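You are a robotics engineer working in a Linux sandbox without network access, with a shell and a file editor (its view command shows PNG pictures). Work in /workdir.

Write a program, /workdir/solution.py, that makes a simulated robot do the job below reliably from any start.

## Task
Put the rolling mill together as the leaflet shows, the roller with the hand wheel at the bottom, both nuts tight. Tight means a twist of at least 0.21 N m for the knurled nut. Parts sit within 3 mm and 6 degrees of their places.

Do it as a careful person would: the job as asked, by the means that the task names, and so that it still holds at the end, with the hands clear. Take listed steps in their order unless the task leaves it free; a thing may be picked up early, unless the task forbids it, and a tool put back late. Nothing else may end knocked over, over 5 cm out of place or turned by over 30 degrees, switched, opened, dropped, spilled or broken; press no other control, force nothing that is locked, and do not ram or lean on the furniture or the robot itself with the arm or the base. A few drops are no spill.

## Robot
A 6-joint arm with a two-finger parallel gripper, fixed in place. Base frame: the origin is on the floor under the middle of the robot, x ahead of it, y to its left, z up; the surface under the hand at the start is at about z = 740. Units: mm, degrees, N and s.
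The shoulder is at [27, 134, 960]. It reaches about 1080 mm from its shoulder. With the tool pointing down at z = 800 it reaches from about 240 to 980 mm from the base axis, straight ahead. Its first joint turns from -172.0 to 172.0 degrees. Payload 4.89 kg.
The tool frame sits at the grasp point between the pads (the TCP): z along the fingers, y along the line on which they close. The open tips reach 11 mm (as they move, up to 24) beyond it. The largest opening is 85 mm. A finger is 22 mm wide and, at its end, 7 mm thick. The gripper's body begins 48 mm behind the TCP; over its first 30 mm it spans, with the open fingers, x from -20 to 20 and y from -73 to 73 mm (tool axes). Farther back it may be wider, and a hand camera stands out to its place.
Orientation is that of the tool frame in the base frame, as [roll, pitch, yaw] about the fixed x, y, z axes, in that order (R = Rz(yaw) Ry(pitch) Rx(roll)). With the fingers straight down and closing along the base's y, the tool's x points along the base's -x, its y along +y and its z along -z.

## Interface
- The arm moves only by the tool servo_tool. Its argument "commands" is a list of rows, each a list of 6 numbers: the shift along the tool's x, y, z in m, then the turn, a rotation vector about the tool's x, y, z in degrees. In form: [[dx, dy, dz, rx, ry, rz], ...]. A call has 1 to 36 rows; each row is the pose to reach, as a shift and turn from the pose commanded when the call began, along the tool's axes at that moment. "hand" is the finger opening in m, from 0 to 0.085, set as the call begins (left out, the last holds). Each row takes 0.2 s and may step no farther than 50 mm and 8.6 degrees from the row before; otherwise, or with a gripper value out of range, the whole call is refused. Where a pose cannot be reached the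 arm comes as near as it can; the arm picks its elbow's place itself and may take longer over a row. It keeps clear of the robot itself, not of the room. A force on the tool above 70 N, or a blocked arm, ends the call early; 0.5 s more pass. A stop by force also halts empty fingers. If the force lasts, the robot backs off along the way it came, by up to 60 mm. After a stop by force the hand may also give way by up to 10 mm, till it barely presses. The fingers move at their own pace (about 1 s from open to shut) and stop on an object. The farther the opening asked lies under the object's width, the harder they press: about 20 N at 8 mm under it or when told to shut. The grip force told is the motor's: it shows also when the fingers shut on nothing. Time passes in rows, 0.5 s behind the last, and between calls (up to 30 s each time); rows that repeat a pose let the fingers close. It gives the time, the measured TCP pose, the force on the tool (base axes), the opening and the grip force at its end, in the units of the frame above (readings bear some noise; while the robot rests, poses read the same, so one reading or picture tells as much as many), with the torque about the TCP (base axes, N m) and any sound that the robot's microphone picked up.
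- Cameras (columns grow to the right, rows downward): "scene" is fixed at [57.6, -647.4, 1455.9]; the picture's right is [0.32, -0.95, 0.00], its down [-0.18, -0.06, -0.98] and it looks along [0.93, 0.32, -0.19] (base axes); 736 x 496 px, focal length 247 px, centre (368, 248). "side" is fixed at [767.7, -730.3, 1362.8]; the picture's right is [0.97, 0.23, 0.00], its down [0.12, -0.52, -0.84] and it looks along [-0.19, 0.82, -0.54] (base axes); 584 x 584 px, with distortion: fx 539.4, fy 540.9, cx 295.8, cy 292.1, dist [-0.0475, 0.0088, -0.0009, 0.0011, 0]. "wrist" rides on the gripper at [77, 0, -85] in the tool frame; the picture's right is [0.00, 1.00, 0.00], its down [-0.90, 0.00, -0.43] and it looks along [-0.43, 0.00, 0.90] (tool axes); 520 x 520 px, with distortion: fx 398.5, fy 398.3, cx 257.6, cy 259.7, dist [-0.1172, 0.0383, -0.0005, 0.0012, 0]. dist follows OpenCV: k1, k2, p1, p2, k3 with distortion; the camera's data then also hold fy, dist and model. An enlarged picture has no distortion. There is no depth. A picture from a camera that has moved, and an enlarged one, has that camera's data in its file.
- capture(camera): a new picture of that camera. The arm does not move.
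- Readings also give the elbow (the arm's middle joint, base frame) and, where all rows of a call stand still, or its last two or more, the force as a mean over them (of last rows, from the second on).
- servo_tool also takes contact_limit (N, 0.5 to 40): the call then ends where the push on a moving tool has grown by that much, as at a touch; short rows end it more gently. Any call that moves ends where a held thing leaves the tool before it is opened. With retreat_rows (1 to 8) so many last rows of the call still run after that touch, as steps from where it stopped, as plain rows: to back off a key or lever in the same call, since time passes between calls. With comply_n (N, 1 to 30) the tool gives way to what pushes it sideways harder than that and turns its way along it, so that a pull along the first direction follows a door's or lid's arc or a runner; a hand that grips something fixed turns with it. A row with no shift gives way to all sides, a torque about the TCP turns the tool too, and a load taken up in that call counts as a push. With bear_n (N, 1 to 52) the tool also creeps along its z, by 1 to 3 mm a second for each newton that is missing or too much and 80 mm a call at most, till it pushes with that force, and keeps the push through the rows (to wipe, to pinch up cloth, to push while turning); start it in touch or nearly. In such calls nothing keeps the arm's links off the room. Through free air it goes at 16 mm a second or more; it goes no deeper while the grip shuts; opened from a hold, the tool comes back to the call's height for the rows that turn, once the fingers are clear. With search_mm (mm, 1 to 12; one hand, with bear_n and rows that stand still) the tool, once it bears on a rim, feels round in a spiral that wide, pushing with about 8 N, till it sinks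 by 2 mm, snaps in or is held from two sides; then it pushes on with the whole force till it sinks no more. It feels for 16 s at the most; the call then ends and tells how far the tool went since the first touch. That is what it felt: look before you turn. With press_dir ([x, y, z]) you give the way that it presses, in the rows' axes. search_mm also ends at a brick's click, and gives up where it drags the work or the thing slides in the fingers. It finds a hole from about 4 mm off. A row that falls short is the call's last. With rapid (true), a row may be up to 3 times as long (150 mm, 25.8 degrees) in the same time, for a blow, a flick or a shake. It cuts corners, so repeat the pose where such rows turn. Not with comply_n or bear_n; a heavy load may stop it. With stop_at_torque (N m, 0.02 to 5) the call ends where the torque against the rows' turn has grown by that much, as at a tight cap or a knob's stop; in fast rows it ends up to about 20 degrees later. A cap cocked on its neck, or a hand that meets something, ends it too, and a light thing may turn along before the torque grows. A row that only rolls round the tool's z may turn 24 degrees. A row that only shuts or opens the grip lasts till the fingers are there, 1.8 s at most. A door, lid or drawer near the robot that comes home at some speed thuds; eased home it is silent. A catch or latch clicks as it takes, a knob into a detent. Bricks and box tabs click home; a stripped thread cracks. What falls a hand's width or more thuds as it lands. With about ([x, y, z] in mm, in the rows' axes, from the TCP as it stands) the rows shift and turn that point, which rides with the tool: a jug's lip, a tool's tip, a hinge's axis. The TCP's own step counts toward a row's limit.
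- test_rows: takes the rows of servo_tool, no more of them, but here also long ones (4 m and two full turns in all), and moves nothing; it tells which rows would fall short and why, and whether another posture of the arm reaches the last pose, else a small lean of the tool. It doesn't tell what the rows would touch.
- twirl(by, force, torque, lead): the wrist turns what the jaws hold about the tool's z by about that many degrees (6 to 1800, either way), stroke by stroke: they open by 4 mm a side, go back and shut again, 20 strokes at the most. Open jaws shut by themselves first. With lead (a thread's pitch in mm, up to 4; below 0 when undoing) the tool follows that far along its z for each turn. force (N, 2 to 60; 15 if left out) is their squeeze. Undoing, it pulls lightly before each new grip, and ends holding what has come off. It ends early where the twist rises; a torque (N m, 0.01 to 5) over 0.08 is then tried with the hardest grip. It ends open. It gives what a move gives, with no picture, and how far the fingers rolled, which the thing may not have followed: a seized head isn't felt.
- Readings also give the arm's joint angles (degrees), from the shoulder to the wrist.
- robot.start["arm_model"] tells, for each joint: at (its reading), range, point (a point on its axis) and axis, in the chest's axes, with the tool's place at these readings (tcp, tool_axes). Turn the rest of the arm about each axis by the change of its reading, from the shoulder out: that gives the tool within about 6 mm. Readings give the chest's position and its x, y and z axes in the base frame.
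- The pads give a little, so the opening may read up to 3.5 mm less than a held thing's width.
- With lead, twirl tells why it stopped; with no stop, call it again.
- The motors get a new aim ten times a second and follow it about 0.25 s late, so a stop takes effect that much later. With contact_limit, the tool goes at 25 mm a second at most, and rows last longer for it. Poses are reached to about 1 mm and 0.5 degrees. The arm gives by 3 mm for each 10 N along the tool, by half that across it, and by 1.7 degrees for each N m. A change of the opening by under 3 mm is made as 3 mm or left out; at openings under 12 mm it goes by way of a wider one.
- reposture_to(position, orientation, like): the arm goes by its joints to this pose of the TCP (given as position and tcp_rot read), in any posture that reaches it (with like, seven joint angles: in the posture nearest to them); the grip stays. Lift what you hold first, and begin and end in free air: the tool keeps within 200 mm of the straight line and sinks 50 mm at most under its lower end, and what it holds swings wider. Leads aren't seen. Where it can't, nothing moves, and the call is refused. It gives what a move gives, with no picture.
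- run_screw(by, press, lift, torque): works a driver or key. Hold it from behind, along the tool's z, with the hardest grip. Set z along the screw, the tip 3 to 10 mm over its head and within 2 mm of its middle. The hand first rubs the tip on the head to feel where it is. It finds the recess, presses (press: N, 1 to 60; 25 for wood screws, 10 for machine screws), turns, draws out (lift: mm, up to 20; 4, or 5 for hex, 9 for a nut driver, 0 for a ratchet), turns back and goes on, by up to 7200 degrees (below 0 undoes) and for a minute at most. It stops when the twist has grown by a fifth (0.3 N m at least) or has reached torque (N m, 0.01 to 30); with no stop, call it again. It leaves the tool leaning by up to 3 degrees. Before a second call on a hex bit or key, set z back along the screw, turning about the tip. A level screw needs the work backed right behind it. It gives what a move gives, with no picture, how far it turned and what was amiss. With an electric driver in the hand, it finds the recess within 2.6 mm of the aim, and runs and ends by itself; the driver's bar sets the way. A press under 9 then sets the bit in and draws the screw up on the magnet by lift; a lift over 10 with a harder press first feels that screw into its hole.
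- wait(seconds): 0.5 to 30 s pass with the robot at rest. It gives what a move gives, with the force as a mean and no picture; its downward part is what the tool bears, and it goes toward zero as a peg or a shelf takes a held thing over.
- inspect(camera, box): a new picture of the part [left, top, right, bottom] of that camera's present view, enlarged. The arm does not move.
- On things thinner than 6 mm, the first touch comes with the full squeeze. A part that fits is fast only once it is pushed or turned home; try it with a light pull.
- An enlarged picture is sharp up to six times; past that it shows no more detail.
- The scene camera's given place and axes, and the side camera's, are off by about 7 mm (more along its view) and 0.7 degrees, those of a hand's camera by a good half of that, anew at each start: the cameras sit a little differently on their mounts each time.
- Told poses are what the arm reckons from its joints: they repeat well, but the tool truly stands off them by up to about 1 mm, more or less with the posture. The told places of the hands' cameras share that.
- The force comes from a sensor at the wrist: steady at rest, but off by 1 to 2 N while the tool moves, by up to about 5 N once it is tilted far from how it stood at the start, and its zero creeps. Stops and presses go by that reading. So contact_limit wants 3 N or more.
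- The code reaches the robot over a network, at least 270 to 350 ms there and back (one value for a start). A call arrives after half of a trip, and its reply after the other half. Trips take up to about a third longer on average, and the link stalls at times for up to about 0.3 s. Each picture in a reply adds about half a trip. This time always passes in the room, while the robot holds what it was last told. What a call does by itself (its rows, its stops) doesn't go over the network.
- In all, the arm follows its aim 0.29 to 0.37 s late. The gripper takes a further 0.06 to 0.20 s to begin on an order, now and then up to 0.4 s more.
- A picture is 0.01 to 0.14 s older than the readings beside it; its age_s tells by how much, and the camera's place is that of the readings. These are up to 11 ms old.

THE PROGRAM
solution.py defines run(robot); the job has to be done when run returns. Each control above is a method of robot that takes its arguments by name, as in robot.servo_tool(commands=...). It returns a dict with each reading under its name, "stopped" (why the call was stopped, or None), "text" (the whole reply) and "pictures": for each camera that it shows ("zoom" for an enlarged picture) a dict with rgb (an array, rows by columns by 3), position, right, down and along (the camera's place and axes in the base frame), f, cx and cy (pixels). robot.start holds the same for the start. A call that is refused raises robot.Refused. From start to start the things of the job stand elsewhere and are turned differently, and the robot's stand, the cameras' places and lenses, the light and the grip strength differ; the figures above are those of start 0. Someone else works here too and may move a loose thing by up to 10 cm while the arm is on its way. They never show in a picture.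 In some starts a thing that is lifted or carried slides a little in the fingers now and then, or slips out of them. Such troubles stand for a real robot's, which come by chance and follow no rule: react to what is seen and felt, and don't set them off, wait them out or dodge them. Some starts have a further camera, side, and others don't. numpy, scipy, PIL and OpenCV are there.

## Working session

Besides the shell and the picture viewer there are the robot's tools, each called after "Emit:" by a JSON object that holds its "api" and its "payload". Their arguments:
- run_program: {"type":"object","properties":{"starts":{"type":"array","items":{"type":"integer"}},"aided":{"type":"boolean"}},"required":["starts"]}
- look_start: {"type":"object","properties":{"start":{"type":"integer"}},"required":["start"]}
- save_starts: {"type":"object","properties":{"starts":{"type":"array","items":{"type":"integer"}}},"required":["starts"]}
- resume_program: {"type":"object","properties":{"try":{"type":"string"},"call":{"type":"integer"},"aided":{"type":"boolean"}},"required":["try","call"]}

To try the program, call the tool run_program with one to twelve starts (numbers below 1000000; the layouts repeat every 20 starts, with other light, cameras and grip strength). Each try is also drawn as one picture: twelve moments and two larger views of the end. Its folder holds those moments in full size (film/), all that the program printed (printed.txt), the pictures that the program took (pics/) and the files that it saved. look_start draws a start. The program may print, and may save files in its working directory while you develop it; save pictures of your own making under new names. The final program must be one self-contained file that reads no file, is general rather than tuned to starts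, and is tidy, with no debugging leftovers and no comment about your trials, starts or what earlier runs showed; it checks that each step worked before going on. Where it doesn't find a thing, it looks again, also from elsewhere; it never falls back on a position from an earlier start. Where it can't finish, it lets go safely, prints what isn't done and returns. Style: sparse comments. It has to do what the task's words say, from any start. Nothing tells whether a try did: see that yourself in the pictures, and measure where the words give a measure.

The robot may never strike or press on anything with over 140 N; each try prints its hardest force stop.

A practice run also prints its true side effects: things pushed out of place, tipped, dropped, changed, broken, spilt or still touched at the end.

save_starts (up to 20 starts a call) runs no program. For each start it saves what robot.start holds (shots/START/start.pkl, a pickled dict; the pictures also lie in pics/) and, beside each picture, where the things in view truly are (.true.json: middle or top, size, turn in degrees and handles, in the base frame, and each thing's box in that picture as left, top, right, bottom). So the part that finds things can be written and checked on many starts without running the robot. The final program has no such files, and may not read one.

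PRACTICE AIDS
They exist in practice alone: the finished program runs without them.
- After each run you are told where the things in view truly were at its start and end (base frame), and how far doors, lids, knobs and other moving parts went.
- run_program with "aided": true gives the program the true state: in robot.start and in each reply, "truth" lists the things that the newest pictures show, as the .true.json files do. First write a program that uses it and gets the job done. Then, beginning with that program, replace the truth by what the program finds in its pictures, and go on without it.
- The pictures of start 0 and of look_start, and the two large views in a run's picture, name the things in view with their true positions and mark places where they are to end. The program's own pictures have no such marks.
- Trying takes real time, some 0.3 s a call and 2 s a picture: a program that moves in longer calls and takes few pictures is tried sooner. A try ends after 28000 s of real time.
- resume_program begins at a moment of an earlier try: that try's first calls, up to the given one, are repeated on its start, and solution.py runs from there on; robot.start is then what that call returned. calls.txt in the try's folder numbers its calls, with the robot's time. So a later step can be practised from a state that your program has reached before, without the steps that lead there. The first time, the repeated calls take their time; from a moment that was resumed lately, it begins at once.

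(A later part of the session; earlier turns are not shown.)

View /workdir/tmp/all_wrist.png

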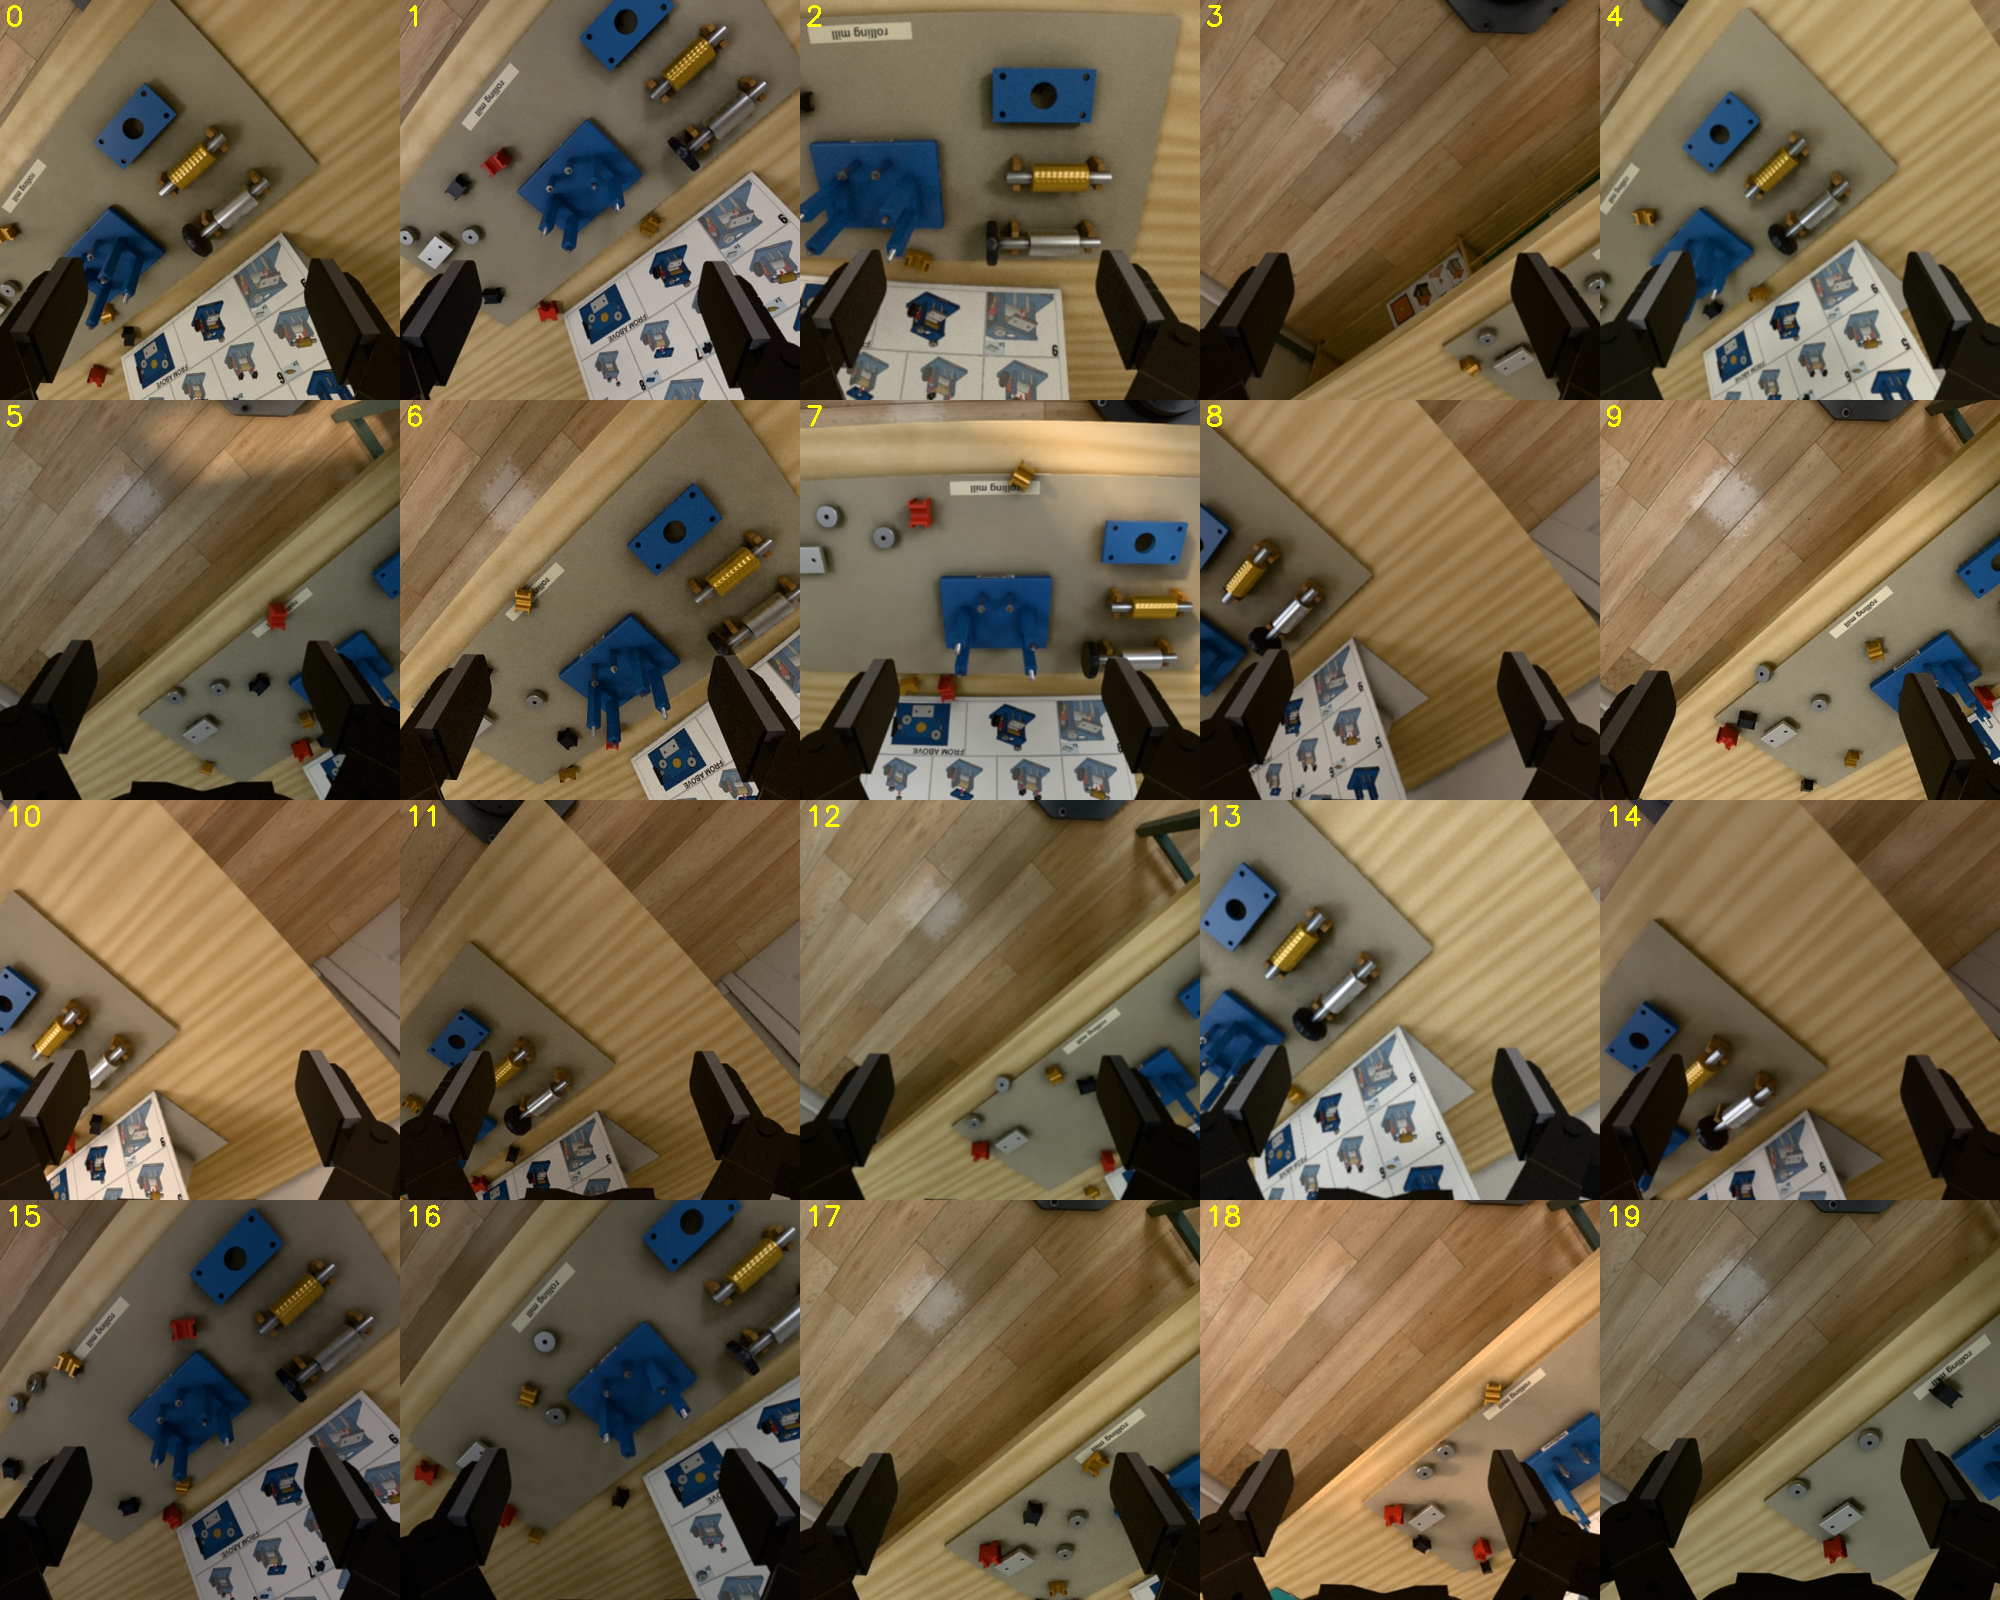

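View /workdir/tmp/all_side.png

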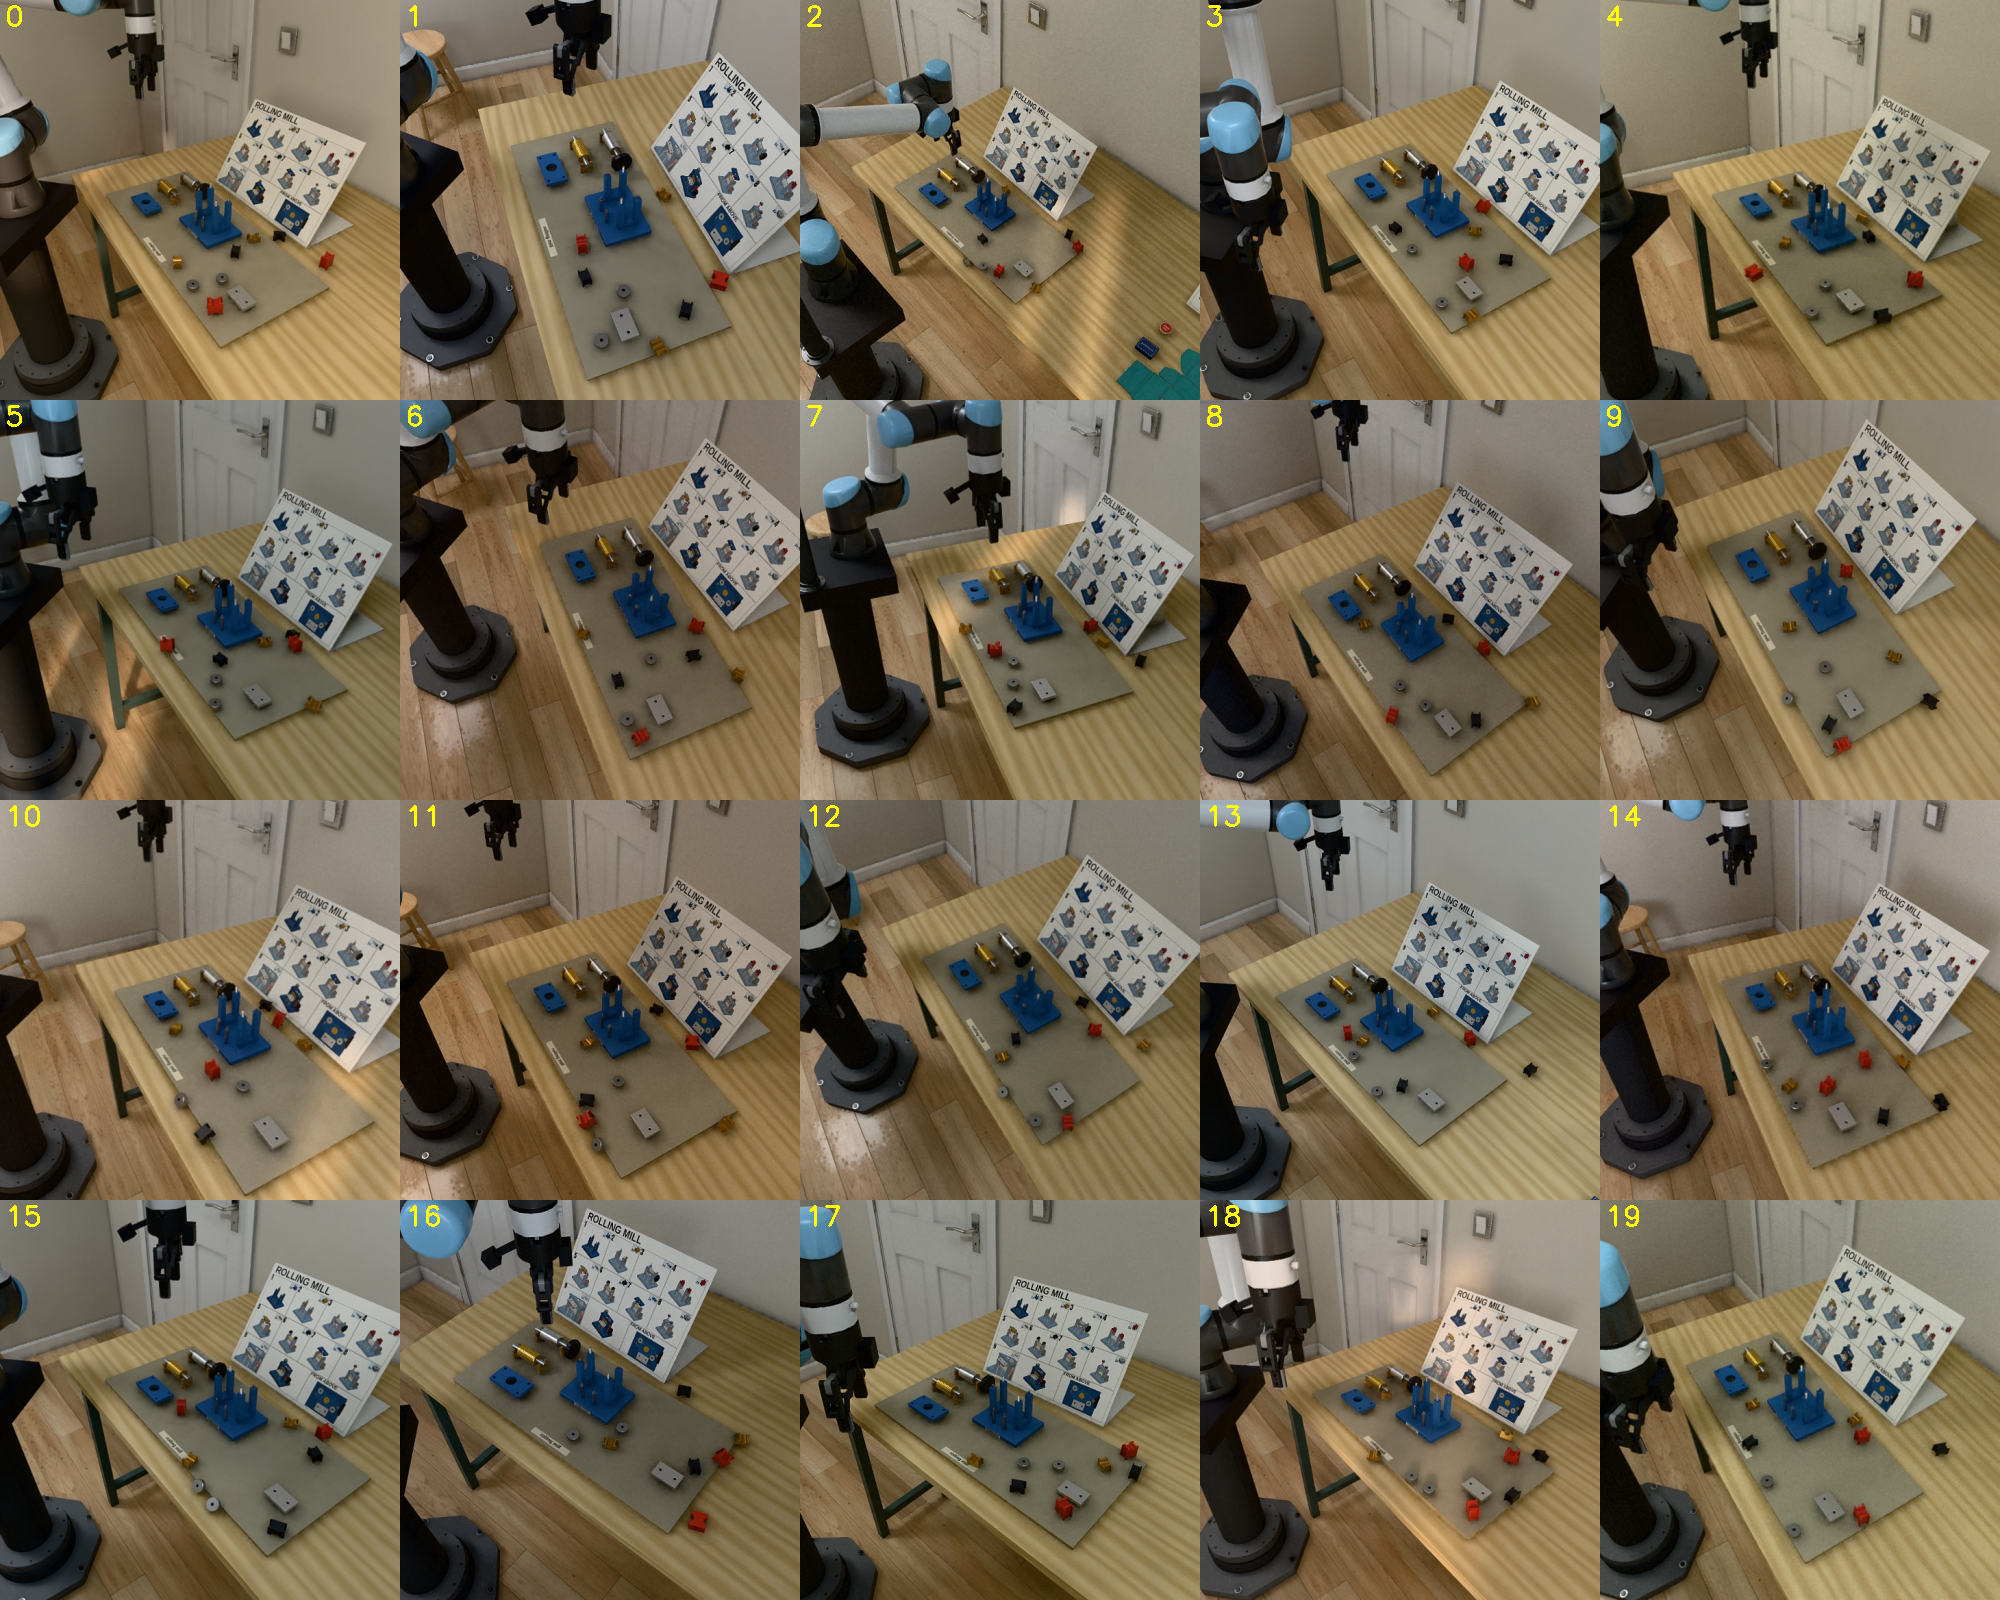

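```bash
cd /workdir; cat > solution.py <<'EOF'
import numpy as np, cv2, pickle
from scipy.spatial.transform import Rotation as Rot

def pose(r):
    return np.array(r['position'],float), Rot.from_euler('xyz', r['tcp_rot'], degrees=True).as_matrix()

class A:
    def __init__(s, robot):
        s.r=robot; s.p,s.R=pose(robot.start)
    def go(s,p,R,hand=None):
        d=s.R.T@(np.array(p)-s.p); rv=Rot.from_matrix(s.R.T@R).as_rotvec(degrees=True)
        n=int(max(1,np.ceil(np.linalg.norm(d)/40),np.ceil(np.linalg.norm(rv)/8)))
        rows=[list(d*k/n/1000)+list(rv*k/n) for k in range(1,n+1)]
        kw={} if hand is None else dict(hand=hand/1000)
        r=s.r.servo_tool(commands=rows,**kw)
        s.p=np.array(p,float); s.R=R
        print(r['text']); print(r.keys(), r['pictures'].keys())
        return r

def camlook(pos,tgt):
    a=np.array(tgt,float)-pos; a/=np.linalg.norm(a)
    right=np.cross([0,0,1],a); right/=np.linalg.norm(right)   # picture upside down
    down=np.cross(a,right)
    Rc=np.array([right,down,a]).T
    Rtc=np.array([[0,1,0],[-.9026,0,-.4305],[-.4305,0,.9026]]).T
    R=Rc@Rtc.T
    return pos-R@np.array([77,0,-85]),R

def run(robot):
    a=A(robot)
    c=np.array([801,324,873.]); yaw=np.radians(-46)
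    ex=np.array([np.cos(yaw),np.sin(yaw),0]); ey=np.array([-ex[1],ex[0],0])
    tgt=c-ey*20
    p,R=camlook(tgt-ey*380+np.array([0,0,330]),tgt-ey*60)
    a.go(p,R)
    r=robot.capture(camera='wrist'); print(r['text'])
    for b in ([0,130,260,390],[130,130,390,390],[260,130,520,390]):
        r=robot.inspect(camera='wrist',box=b); print(r['text']); print({k:v for k,v in r['pictures']['zoom'].items() if k!='rgb'}, r['pictures']['zoom']['rgb'].shape)
    for b in ([360,60,584,400],[380,80,500,200],[460,120,584,250],[360,170,480,290],[440,200,584,340],[380,260,520,400]):
        r=robot.inspect(camera='side',box=b); print(r['text'])
EOF
```

```text
(no output)
```

Emit:
{"api": "run_program", "payload": {"starts": [1], "aided": true}}

```text
start 1: the program ran to its end; ended at 7 s after 11 calls; force stops 0; side effects: none; picture: runs/002_start1/film.png
truly, at the start (base frame, mm): bronze saddle middle [797.0, -110.0, 758.0], turned 50.0 degrees; bronze saddle middle [677.0, 258.0, 749.0], turned 63.0 degrees; spring block middle [565.0, 32.0, 765.0], turned -146.0 degrees; spring block middle [864.0, 81.0, 750.0], turned -174.0 degrees; pressure block middle [606.0, -36.0, 759.0], turned 46.0 degrees; pressure block middle [820.0, -17.0, 759.0], turned -173.0 degrees; plain roller middle [505.0, 333.0, 780.0], turned -136.0 degrees; pattern roller middle [436.0, 281.0, 780.0], turned -135.0 degrees; mill yoke middle [390.0, 206.0, 764.0], turned -45.0 degrees; feed table middle [723.0, -98.0, 763.0], turned -45.0 degrees; knurled nut middle [692.0, -31.0, 756.0], turned -8.0 degrees; knurled nut middle [695.0, -145.0, 756.0], turned -85.0 degrees; mill frame middle [599.0, 146.0, 808.0], turned -45.0 degrees; beige job board middle [574.0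, 122.0, 760.0], turned -45.0 degrees; rolling mill leaflet middle [801.0, 324.0, 873.0], turned -46.0 degrees
truly, at the end (base frame, mm): bronze saddle middle [797.0, -110.0, 758.0], turned 50.0 degrees; bronze saddle middle [677.0, 258.0, 749.0], turned 63.0 degrees; spring block middle [565.0, 32.0, 765.0], turned -146.0 degrees; spring block middle [864.0, 81.0, 750.0], turned -174.0 degrees; pressure block middle [606.0, -36.0, 759.0], turned 46.0 degrees; pressure block middle [820.0, -17.0, 759.0], turned -173.0 degrees; plain roller middle [505.0, 333.0, 780.0], turned -136.0 degrees; pattern roller middle [436.0, 281.0, 780.0], turned -135.0 degrees; mill yoke middle [390.0, 206.0, 764.0], turned -45.0 degrees; feed table middle [723.0, -98.0, 763.0], turned -45.0 degrees; knurled nut middle [692.0, -31.0, 756.0], turned -8.0 degrees; knurled nut middle [695.0, -145.0, 756.0], turned -85.0 degrees; mill frame middle [599.0, 146.0, 808.0], turned -45.0 degrees; beige job board middle [574.0, 122.0, 760.0], turned -45.0 degrees; rolling mill leaflet middle [801.0, 324.0, 873.0], turned -46.0 degrees
time: 2.0
position: [585.3, 116.0, 1147.1]
tcp_rot: [-179.9, 18.7, -136.0]
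contact_force: [0.2, 0.7, -0.4]
torque: [-0.12, 0.03, -0.01]
opening: 85.2
grasp_force: 0.1
joint angles: [-8.9, -4.7, 0.0, 98.7, 105.6, 75.3, -51.3]
elbow: [26.9, 12.0, 1383.8]
joints allow a turn about the tool's z of: [220.0, -120.0]
chest position: [-0.1, -0.0, 959.9]
chest axes: [[1.0, -0.0001, 0.0], [0.0001, 1.0, 0.0], [0.0, 0.0, 1.0]]
dict_keys(['stopped', 'text', 'time', 'position', 'tcp_rot', 'contact_force', 'torque', 'opening', 'grasp_force', 'joint angles', 'elbow', "joints allow a turn about the tool's z of", 'chest position', 'chest axes', 'truth', 'pictures']) dict_keys([])
taken
1.88 times; it has an f, cx and cy of its own
{'position': array([ 512.5,   47.1, 1202.6]), 'right': array([-0.6918,  0.7221, -0.0008]), 'down': array([0.517 , 0.4959, 0.6977]), 'along': array([ 0.5042,  0.4823, -0.7164]), 'f': 750.5, 'cx': 515.4, 'cy': 258.9, 'age_s': 0.066} (520, 520, 3)
1.95 times; it has an f, cx and cy of its own
{'position': array([ 512.5,   47.1, 1202.6]), 'right': array([-6.917e-01,  7.222e-01, -7.000e-04]), 'down': array([0.5171, 0.4958, 0.6977]), 'along': array([ 0.5042,  0.4822, -0.7165]), 'f': 777.0, 'cx': 255.4, 'cy': 259.0, 'age_s': 0.066} (520, 520, 3)
1.89 times; it has an f, cx and cy of its own
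{'position': array([ 512.5,   47.1, 1202.6]), 'right': array([-6.917e-01,  7.222e-01, -7.000e-04]), 'down': array([0.5172, 0.4958, 0.6977]), 'along': array([ 0.5042,  0.4822, -0.7165]), 'f': 752.6, 'cx': -4.4, 'cy': 258.9, 'age_s': 0.076} (520, 520, 3)
1.70 times; it has an f, cx and cy of its own
4.80 times; it has an f, cx and cy of its own
4.44 times; it has an f, cx and cy of its own
4.83 times; it has an f, cx and cy of its own
3.99 times; it has an f, cx and cy of its own
4.13 times; it has an f, cx and cy of its own
```

```bash
cd /workdir; ls -R runs/002_start1; cat runs/002_start1/calls.txt
```

```text
runs/002_start1:
calls.txt
film
film.png
pics
printed.txt
solution.py

runs/002_start1/film:
00_0s.png
01_0s.png
02_0s.png
03_5s.png
04_5s.png
05_5s.png
06_5s.png
07_5s.png
08_5s.png
09_7s.png
10_7s.png
11_7s.png

runs/002_start1/pics:
000_scene.json
000_scene.png
000_side.json
000_side.png
000_wrist.json
000_wrist.png
002_wrist.json
002_wrist.png
003_zoom.json
003_zoom.png
004_zoom.json
004_zoom.png
005_zoom.json
005_zoom.png
006_zoom.json
006_zoom.png
007_zoom.json
007_zoom.png
008_zoom.json
008_zoom.png
010_zoom.json
010_zoom.png
011_zoom.json
011_zoom.png
012_zoom.json
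012_zoom.png
1 2.0 s servo_tool
2 2.4 s capture
3 2.9 s inspect
4 3.4 s inspect
5 3.9 s inspect
6 4.4 s inspect
7 4.9 s inspect
8 5.4 s inspect
9 5.9 s inspect
10 6.4 s inspect
11 6.9 s inspect
```

```bash
cd /workdir; cat > tools.py <<'EOF'
import sys, cv2, numpy as np
def mont(files,out,n=3,size=None,rot=False):
    ims=[]
    for f in files:
        im=cv2.imread(f) if isinstance(f,str) else f
        if rot: im=im[::-1,::-1]
        s=size or max(im.shape[:2])
        k=s/max(im.shape[:2])
        im=cv2.resize(im,None,fx=k,fy=k,interpolation=cv2.INTER_CUBIC if k>1 else cv2.INTER_AREA)
        c=np.zeros((s,s,3),np.uint8); c[:im.shape[0],:im.shape[1]]=im[:s,:s]
        if isinstance(f,str): cv2.putText(c,f.split('/')[-1][:-4],(4,14),0,0.5,(0,255,255),1)
        ims.append(c)
    while len(ims)%n: ims.append(np.zeros_like(ims[0]))
    cv2.imwrite(out,np.vstack([np.hstack(ims[i:i+n]) for i in range(0,len(ims),n)]))
if __name__=='__main__':
    mont(sys.argv[4:],sys.argv[1],int(sys.argv[2]),int(sys.argv[3]))
EOF
P=runs/002_start1/pics; python3 tools.py tmp/m.png 3 600 $P/002_wrist.png $P/003_zoom.png $P/004_zoom.png $P/007_zoom.png $P/008_zoom.png $P/010_zoom.png
```

```text
(no output)
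```

View /workdir/tmp/m.png

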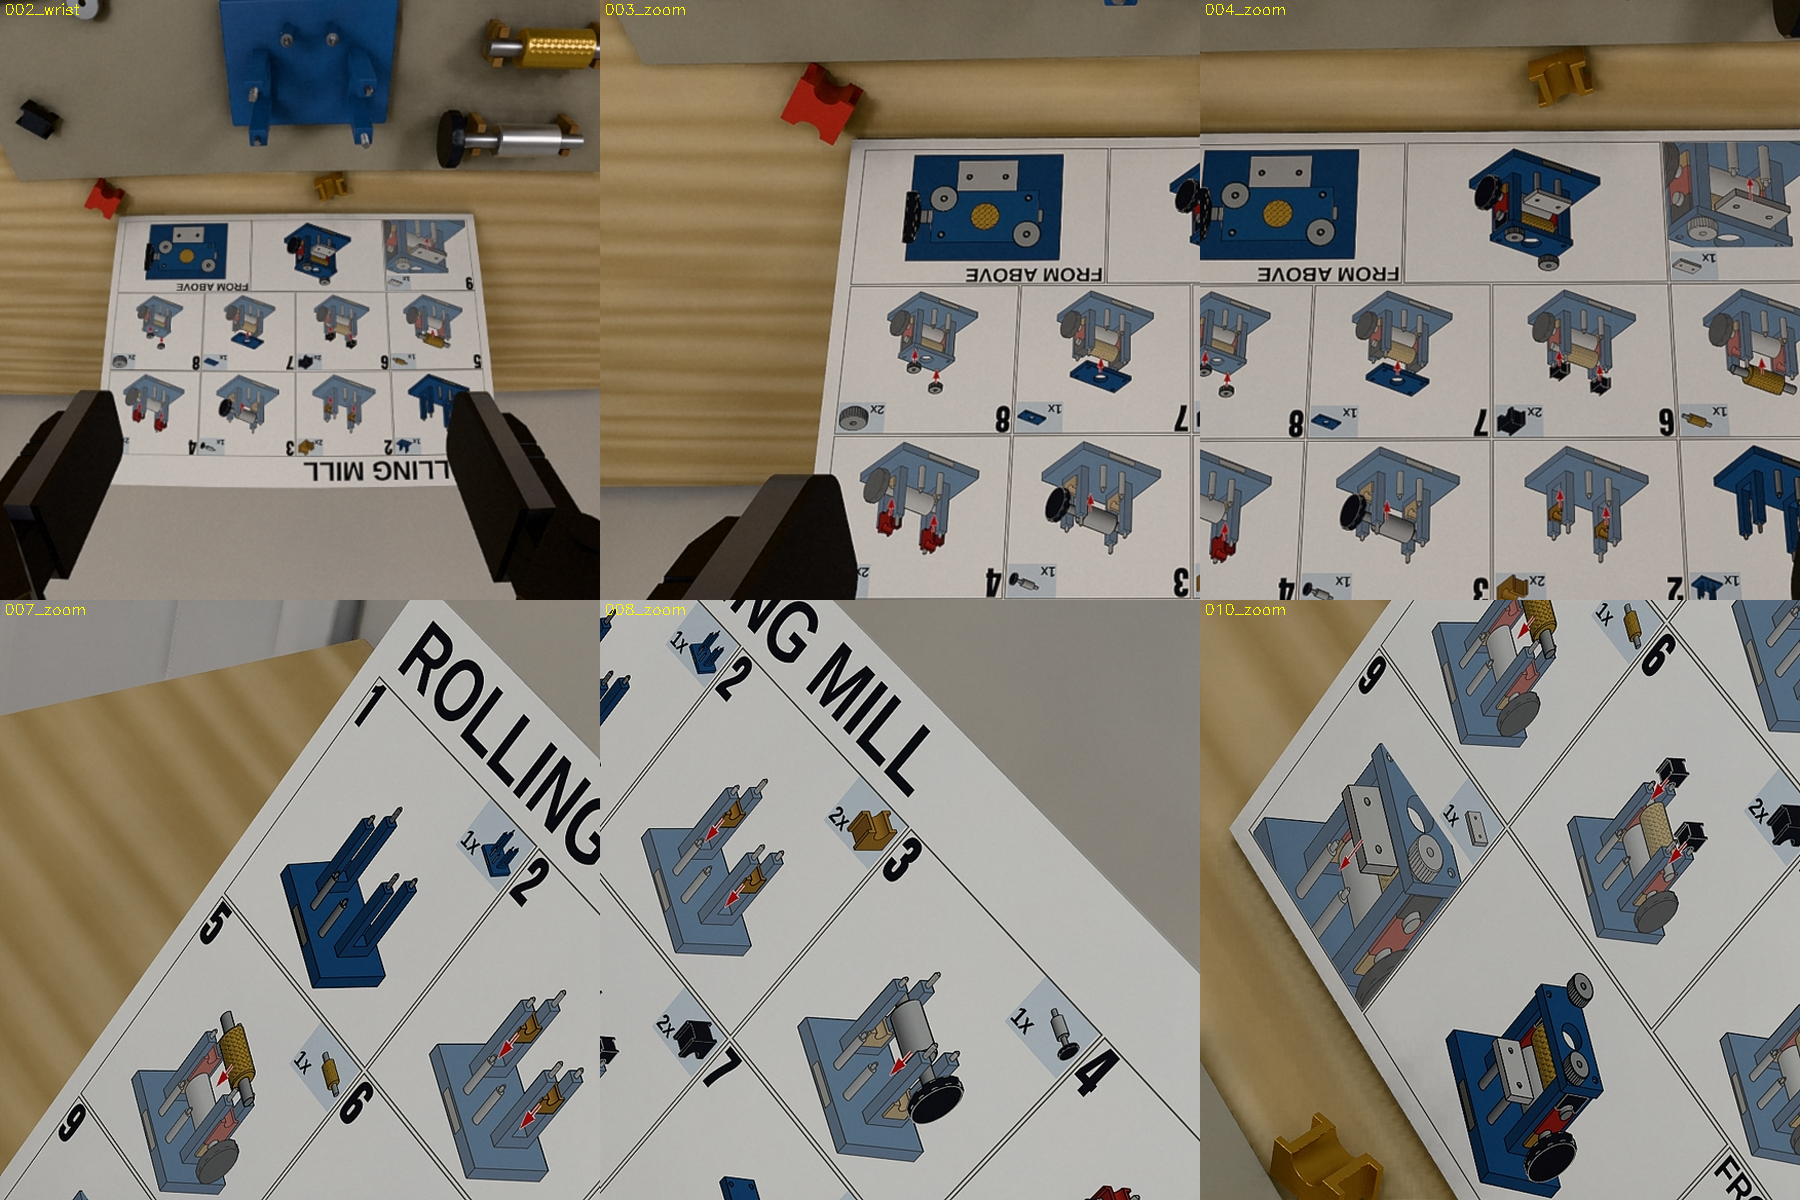

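```bash
cd /workdir; cat > explore_lib.py <<'EOF'
import numpy as np, cv2, pickle
from scipy.spatial.transform import Rotation as Rot

def pose(r):
    return np.array(r['position'],float), Rot.from_euler('xyz', r['tcp_rot'], degrees=True).as_matrix()

class A:
    def __init__(s, robot):
        s.r=robot; s.p,s.R=pose(robot.start); s.log={}
    def go(s,p,R,hand=None,**kw):
        d=s.R.T@(np.array(p)-s.p); rv=Rot.from_matrix(s.R.T@R).as_rotvec(degrees=True)
        n=int(max(1,np.ceil(np.linalg.norm(d)/40),np.ceil(np.linalg.norm(rv)/8)))
        rows=[list(d*k/n/1000)+list(rv*k/n) for k in range(1,n+1)]
        rows+= [rows[-1]]*2
        if hand is not None: kw['hand']=hand/1000
        r=s.r.servo_tool(commands=rows,**kw)
        s.p=np.array(p,float); s.R=R
        pp,RR=pose(r)
        print('go',np.round(p,1),'err',np.round(pp-p,1),np.round(Rot.from_matrix(RR@R.T).as_rotvec(degrees=True),2),r['stopped'],r['joint angles'],r['contact_force'])
        s.last=r
        if r['stopped'] or np.linalg.norm(pp-p)>3: s.p,s.R=pp,RR; print(r['text'])
        return r
    def cap(s,name):
        r=s.r.capture(camera='wrist'); s.pic=r['pictures']['wrist']; s.log[name]=dict(s.pic,tool=pose(s.last)); return s.pic
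    def zoom(s,name,X,half):
        c=s.pic; d=np.array(X)-c['position']; z=d@c['along']; x=d@c['right']/z; y=d@c['down']/z
        r2=x*x+y*y; k=1+c['dist'][0]*r2+c['dist'][1]*r2*r2
        u=c['cx']+c['f']*x*k; v=c['cy']+c['f']*y*k; h=half*c['f']/z
        u=np.clip(u,h,520-h); v=np.clip(v,h,520-h)
        r=s.r.inspect(camera='wrist',box=[int(u-h),int(v-h),int(u+h),int(v+h)])
        s.log[name]=dict(r['pictures']['zoom'],tool=pose(s.last))
        cv2.imwrite(f'z_{name}.png',r['pictures']['zoom']['rgb'][:,:,::-1])
    def save(s): pickle.dump(s.log,open('log.pkl','wb'))

Rtc=np.array([[0,1,0],[-.9026,0,-.4305],[-.4305,0,.9026]]).T
def camlook(tgt,az,el,dist,lift=12):
    # camera looks toward azimuth az, down by el; target shows `lift` degrees off the picture's middle, away from the fingers
    az=np.radians(az); h=np.array([np.cos(az),np.sin(az),0]); Z=np.array([0,0,1.])
    e=np.radians(el); pos=np.array(tgt,float)-dist*(h*np.cos(e)-Z*np.sin(e))
    e=np.radians(el-lift); a=h*np.cos(e)-Z*np.sin(e)
    right=np.cross(Z,h); down=np.cross(a,right)
    R=np.array([right,down,a]).T@Rtc.T
    return pos-R@np.array([77,0,-85]),R
EOF
cat explore_lib.py > solution.py; cat >> solution.py <<'EOF'
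def run(robot):
    a=A(robot)
    c=np.array([801,324,873.]); yaw=np.radians(-46)
    ex=np.array([np.cos(yaw),np.sin(yaw),0]); ey=np.array([-ex[1],ex[0],0])
    a.go(*camlook(c-ey*40+[0,0,-30],44,50,430,4))
    c=a.cap('leaf')
    k=0
    for (u,v) in [(x,y) for y in (190,250,310,370) for x in (130,215,305,390)][:0]:
        pass
    for i,b in enumerate([[70,130,250,310],[170,130,350,310],[270,130,450,310],[70,250,250,430],[170,250,350,430],[270,250,450,430]]):
        r=robot.inspect(camera='wrist',box=b); cv2.imwrite(f'z_leaf{i}.png',r['pictures']['zoom']['rgb'][::-1,::-1,::-1])
    F=np.array([599,146,808.])
    for nm,az,el in [('top',45,89),('front',45,45),('right',135,45),('left',-45,45),('diag',90,50)]:
        a.go(*camlook(F+[0,0,10],az,el,290)); a.cap('f'+nm); a.zoom('frame_'+nm,F,95)
        if nm in('top','front','right'):
            for s in(-1,1): a.zoom(f'frame_{nm}{s}',F+ex*44*s+ey*15+[0,0,40],40)
    a.save()
EOF
```

```text
(no output)
```

Emit:
{"api": "run_program", "payload": {"starts": [1], "aided": true}}

```text
start 1: the program ran to its end; ended at 33 s after 29 calls; force stops 0; side effects: none; picture: runs/003_start1/film.png
truly, at the start (base frame, mm): bronze saddle middle [797.0, -110.0, 758.0], turned 50.0 degrees; bronze saddle middle [677.0, 258.0, 749.0], turned 63.0 degrees; spring block middle [565.0, 32.0, 765.0], turned -146.0 degrees; spring block middle [864.0, 81.0, 750.0], turned -174.0 degrees; pressure block middle [606.0, -36.0, 759.0], turned 46.0 degrees; pressure block middle [820.0, -17.0, 759.0], turned -173.0 degrees; plain roller middle [505.0, 333.0, 780.0], turned -136.0 degrees; pattern roller middle [436.0, 281.0, 780.0], turned -135.0 degrees; mill yoke middle [390.0, 206.0, 764.0],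 turned -45.0 degrees; feed table middle [723.0, -98.0, 763.0], turned -45.0 degrees; knurled nut middle [692.0, -31.0, 756.0], turned -8.0 degrees; knurled nut middle [695.0, -145.0, 756.0], turned -85.0 degrees; mill frame middle [599.0, 146.0, 808.0], turned -45.0 degrees; beige job board middle [574.0, 122.0, 760.0], turned -45.0 degrees; rolling mill leaflet middle [801.0, 324.0, 873.0], turned -46.0 degrees
truly, at the end (base frame, mm): bronze saddle middle [797.0, -110.0, 758.0], turned 50.0 degrees; bronze saddle middle [677.0, 258.0, 749.0], turned 63.0 degrees; spring block middle [565.0, 32.0, 765.0], turned -146.0 degrees; spring block middle [864.0, 81.0, 750.0], turned -174.0 degrees; pressure block middle [606.0, -36.0, 759.0], turned 46.0 degrees; pressure block middle [820.0, -17.0, 759.0], turned -173.0 degrees; plain roller middle [505.0, 333.0, 780.0], turned -136.0 degrees; pattern roller middle [436.0, 281.0, 780.0], turned -135.0 degrees; mill yoke middle [390.0, 206.0, 764.0], turned -45.0 degrees; feed table middle [723.0, -98.0, 763.0], turned -45.0 degrees; knurled nut middle [692.0, -31.0, 756.0], turned -8.0 degrees; knurled nut middle [695.0, -145.0, 756.0], turned -85.0 degrees; mill frame middle [599.0, 146.0, 808.0], turned -45.0 degrees; beige job board middle [574.0, 122.0, 760.0], turned -45.0 degrees; rolling mill leaflet middle [801.0, 324.0, 873.0], turned -46.0 degrees
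go [ 645.3  173.7 1116.2] err [-0.1  0.2 -0.2] [-0.07  0.07  0.1 ] None [-1.4, 5.7, 0.0, 93.1, 112.0, 77.0, -44.0] [0.3, 0.4, 0.2]
go [ 635.6  182.6 1008.3] err [ 0.  -0.4 -0. ] [-0.14  0.    0.02] None [7.8, 21.8, 0.0, 81.9, 93.7, 97.6, -36.5] [0.0, -0.3, -0.2]
go [531.8  78.8 990.8] err [-0.1 -0.3  0.6] [-0.12 -0.12  0.1 ] None [-22.1, -10.0, 0.0, 131.4, 134.9, 61.2, -63.8] [0.8, 0.7, 0.0]
go [666.2  78.8 990.8] err [-0.6 -0.1 -0.4] [ 0.25 -0.11  0.04] None [-12.1, 29.8, 0.0, 73.0, 75.5, 73.3, -151.3] [3.3, -1.6, 1.1]
go [531.8 213.2 990.8] err [ 0.3 -0.1  0.2] [-0.2  -0.08  0.05] None [22.5, 5.4, 0.0, 116.8, 135.4, 119.0, 64.0] [-1.2, 1.7, -1.4]
go [599.   66.4 998.4] err [ 0.2 -0.   0.1] [ 0.2  -0.09 -0.24] None [-18.9, 8.4, 0.0, 104.1, 103.5, 64.8, -110.7] [2.6, -0.7, 0.7]
```

```bash
cd /workdir; P=runs/003_start1; ls $P; python3 tools.py tmp/m.png 3 660 $P/z_leaf{5,4,3,2,1,0}.png;  python3 tools.py tmp/m2.png 4 520 $P/z_frame*.png
```

```text
calls.txt
film
film.png
log.pkl
pics
printed.txt
solution.py
z_frame_diag.png
z_frame_front-1.png
z_frame_front.png
z_frame_front1.png
z_frame_left.png
z_frame_right-1.png
z_frame_right.png
z_frame_right1.png
z_frame_top-1.png
z_frame_top.png
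z_frame_top1.png
z_leaf0.png
z_leaf1.png
z_leaf2.png
z_leaf3.png
z_leaf4.png
z_leaf5.png
```

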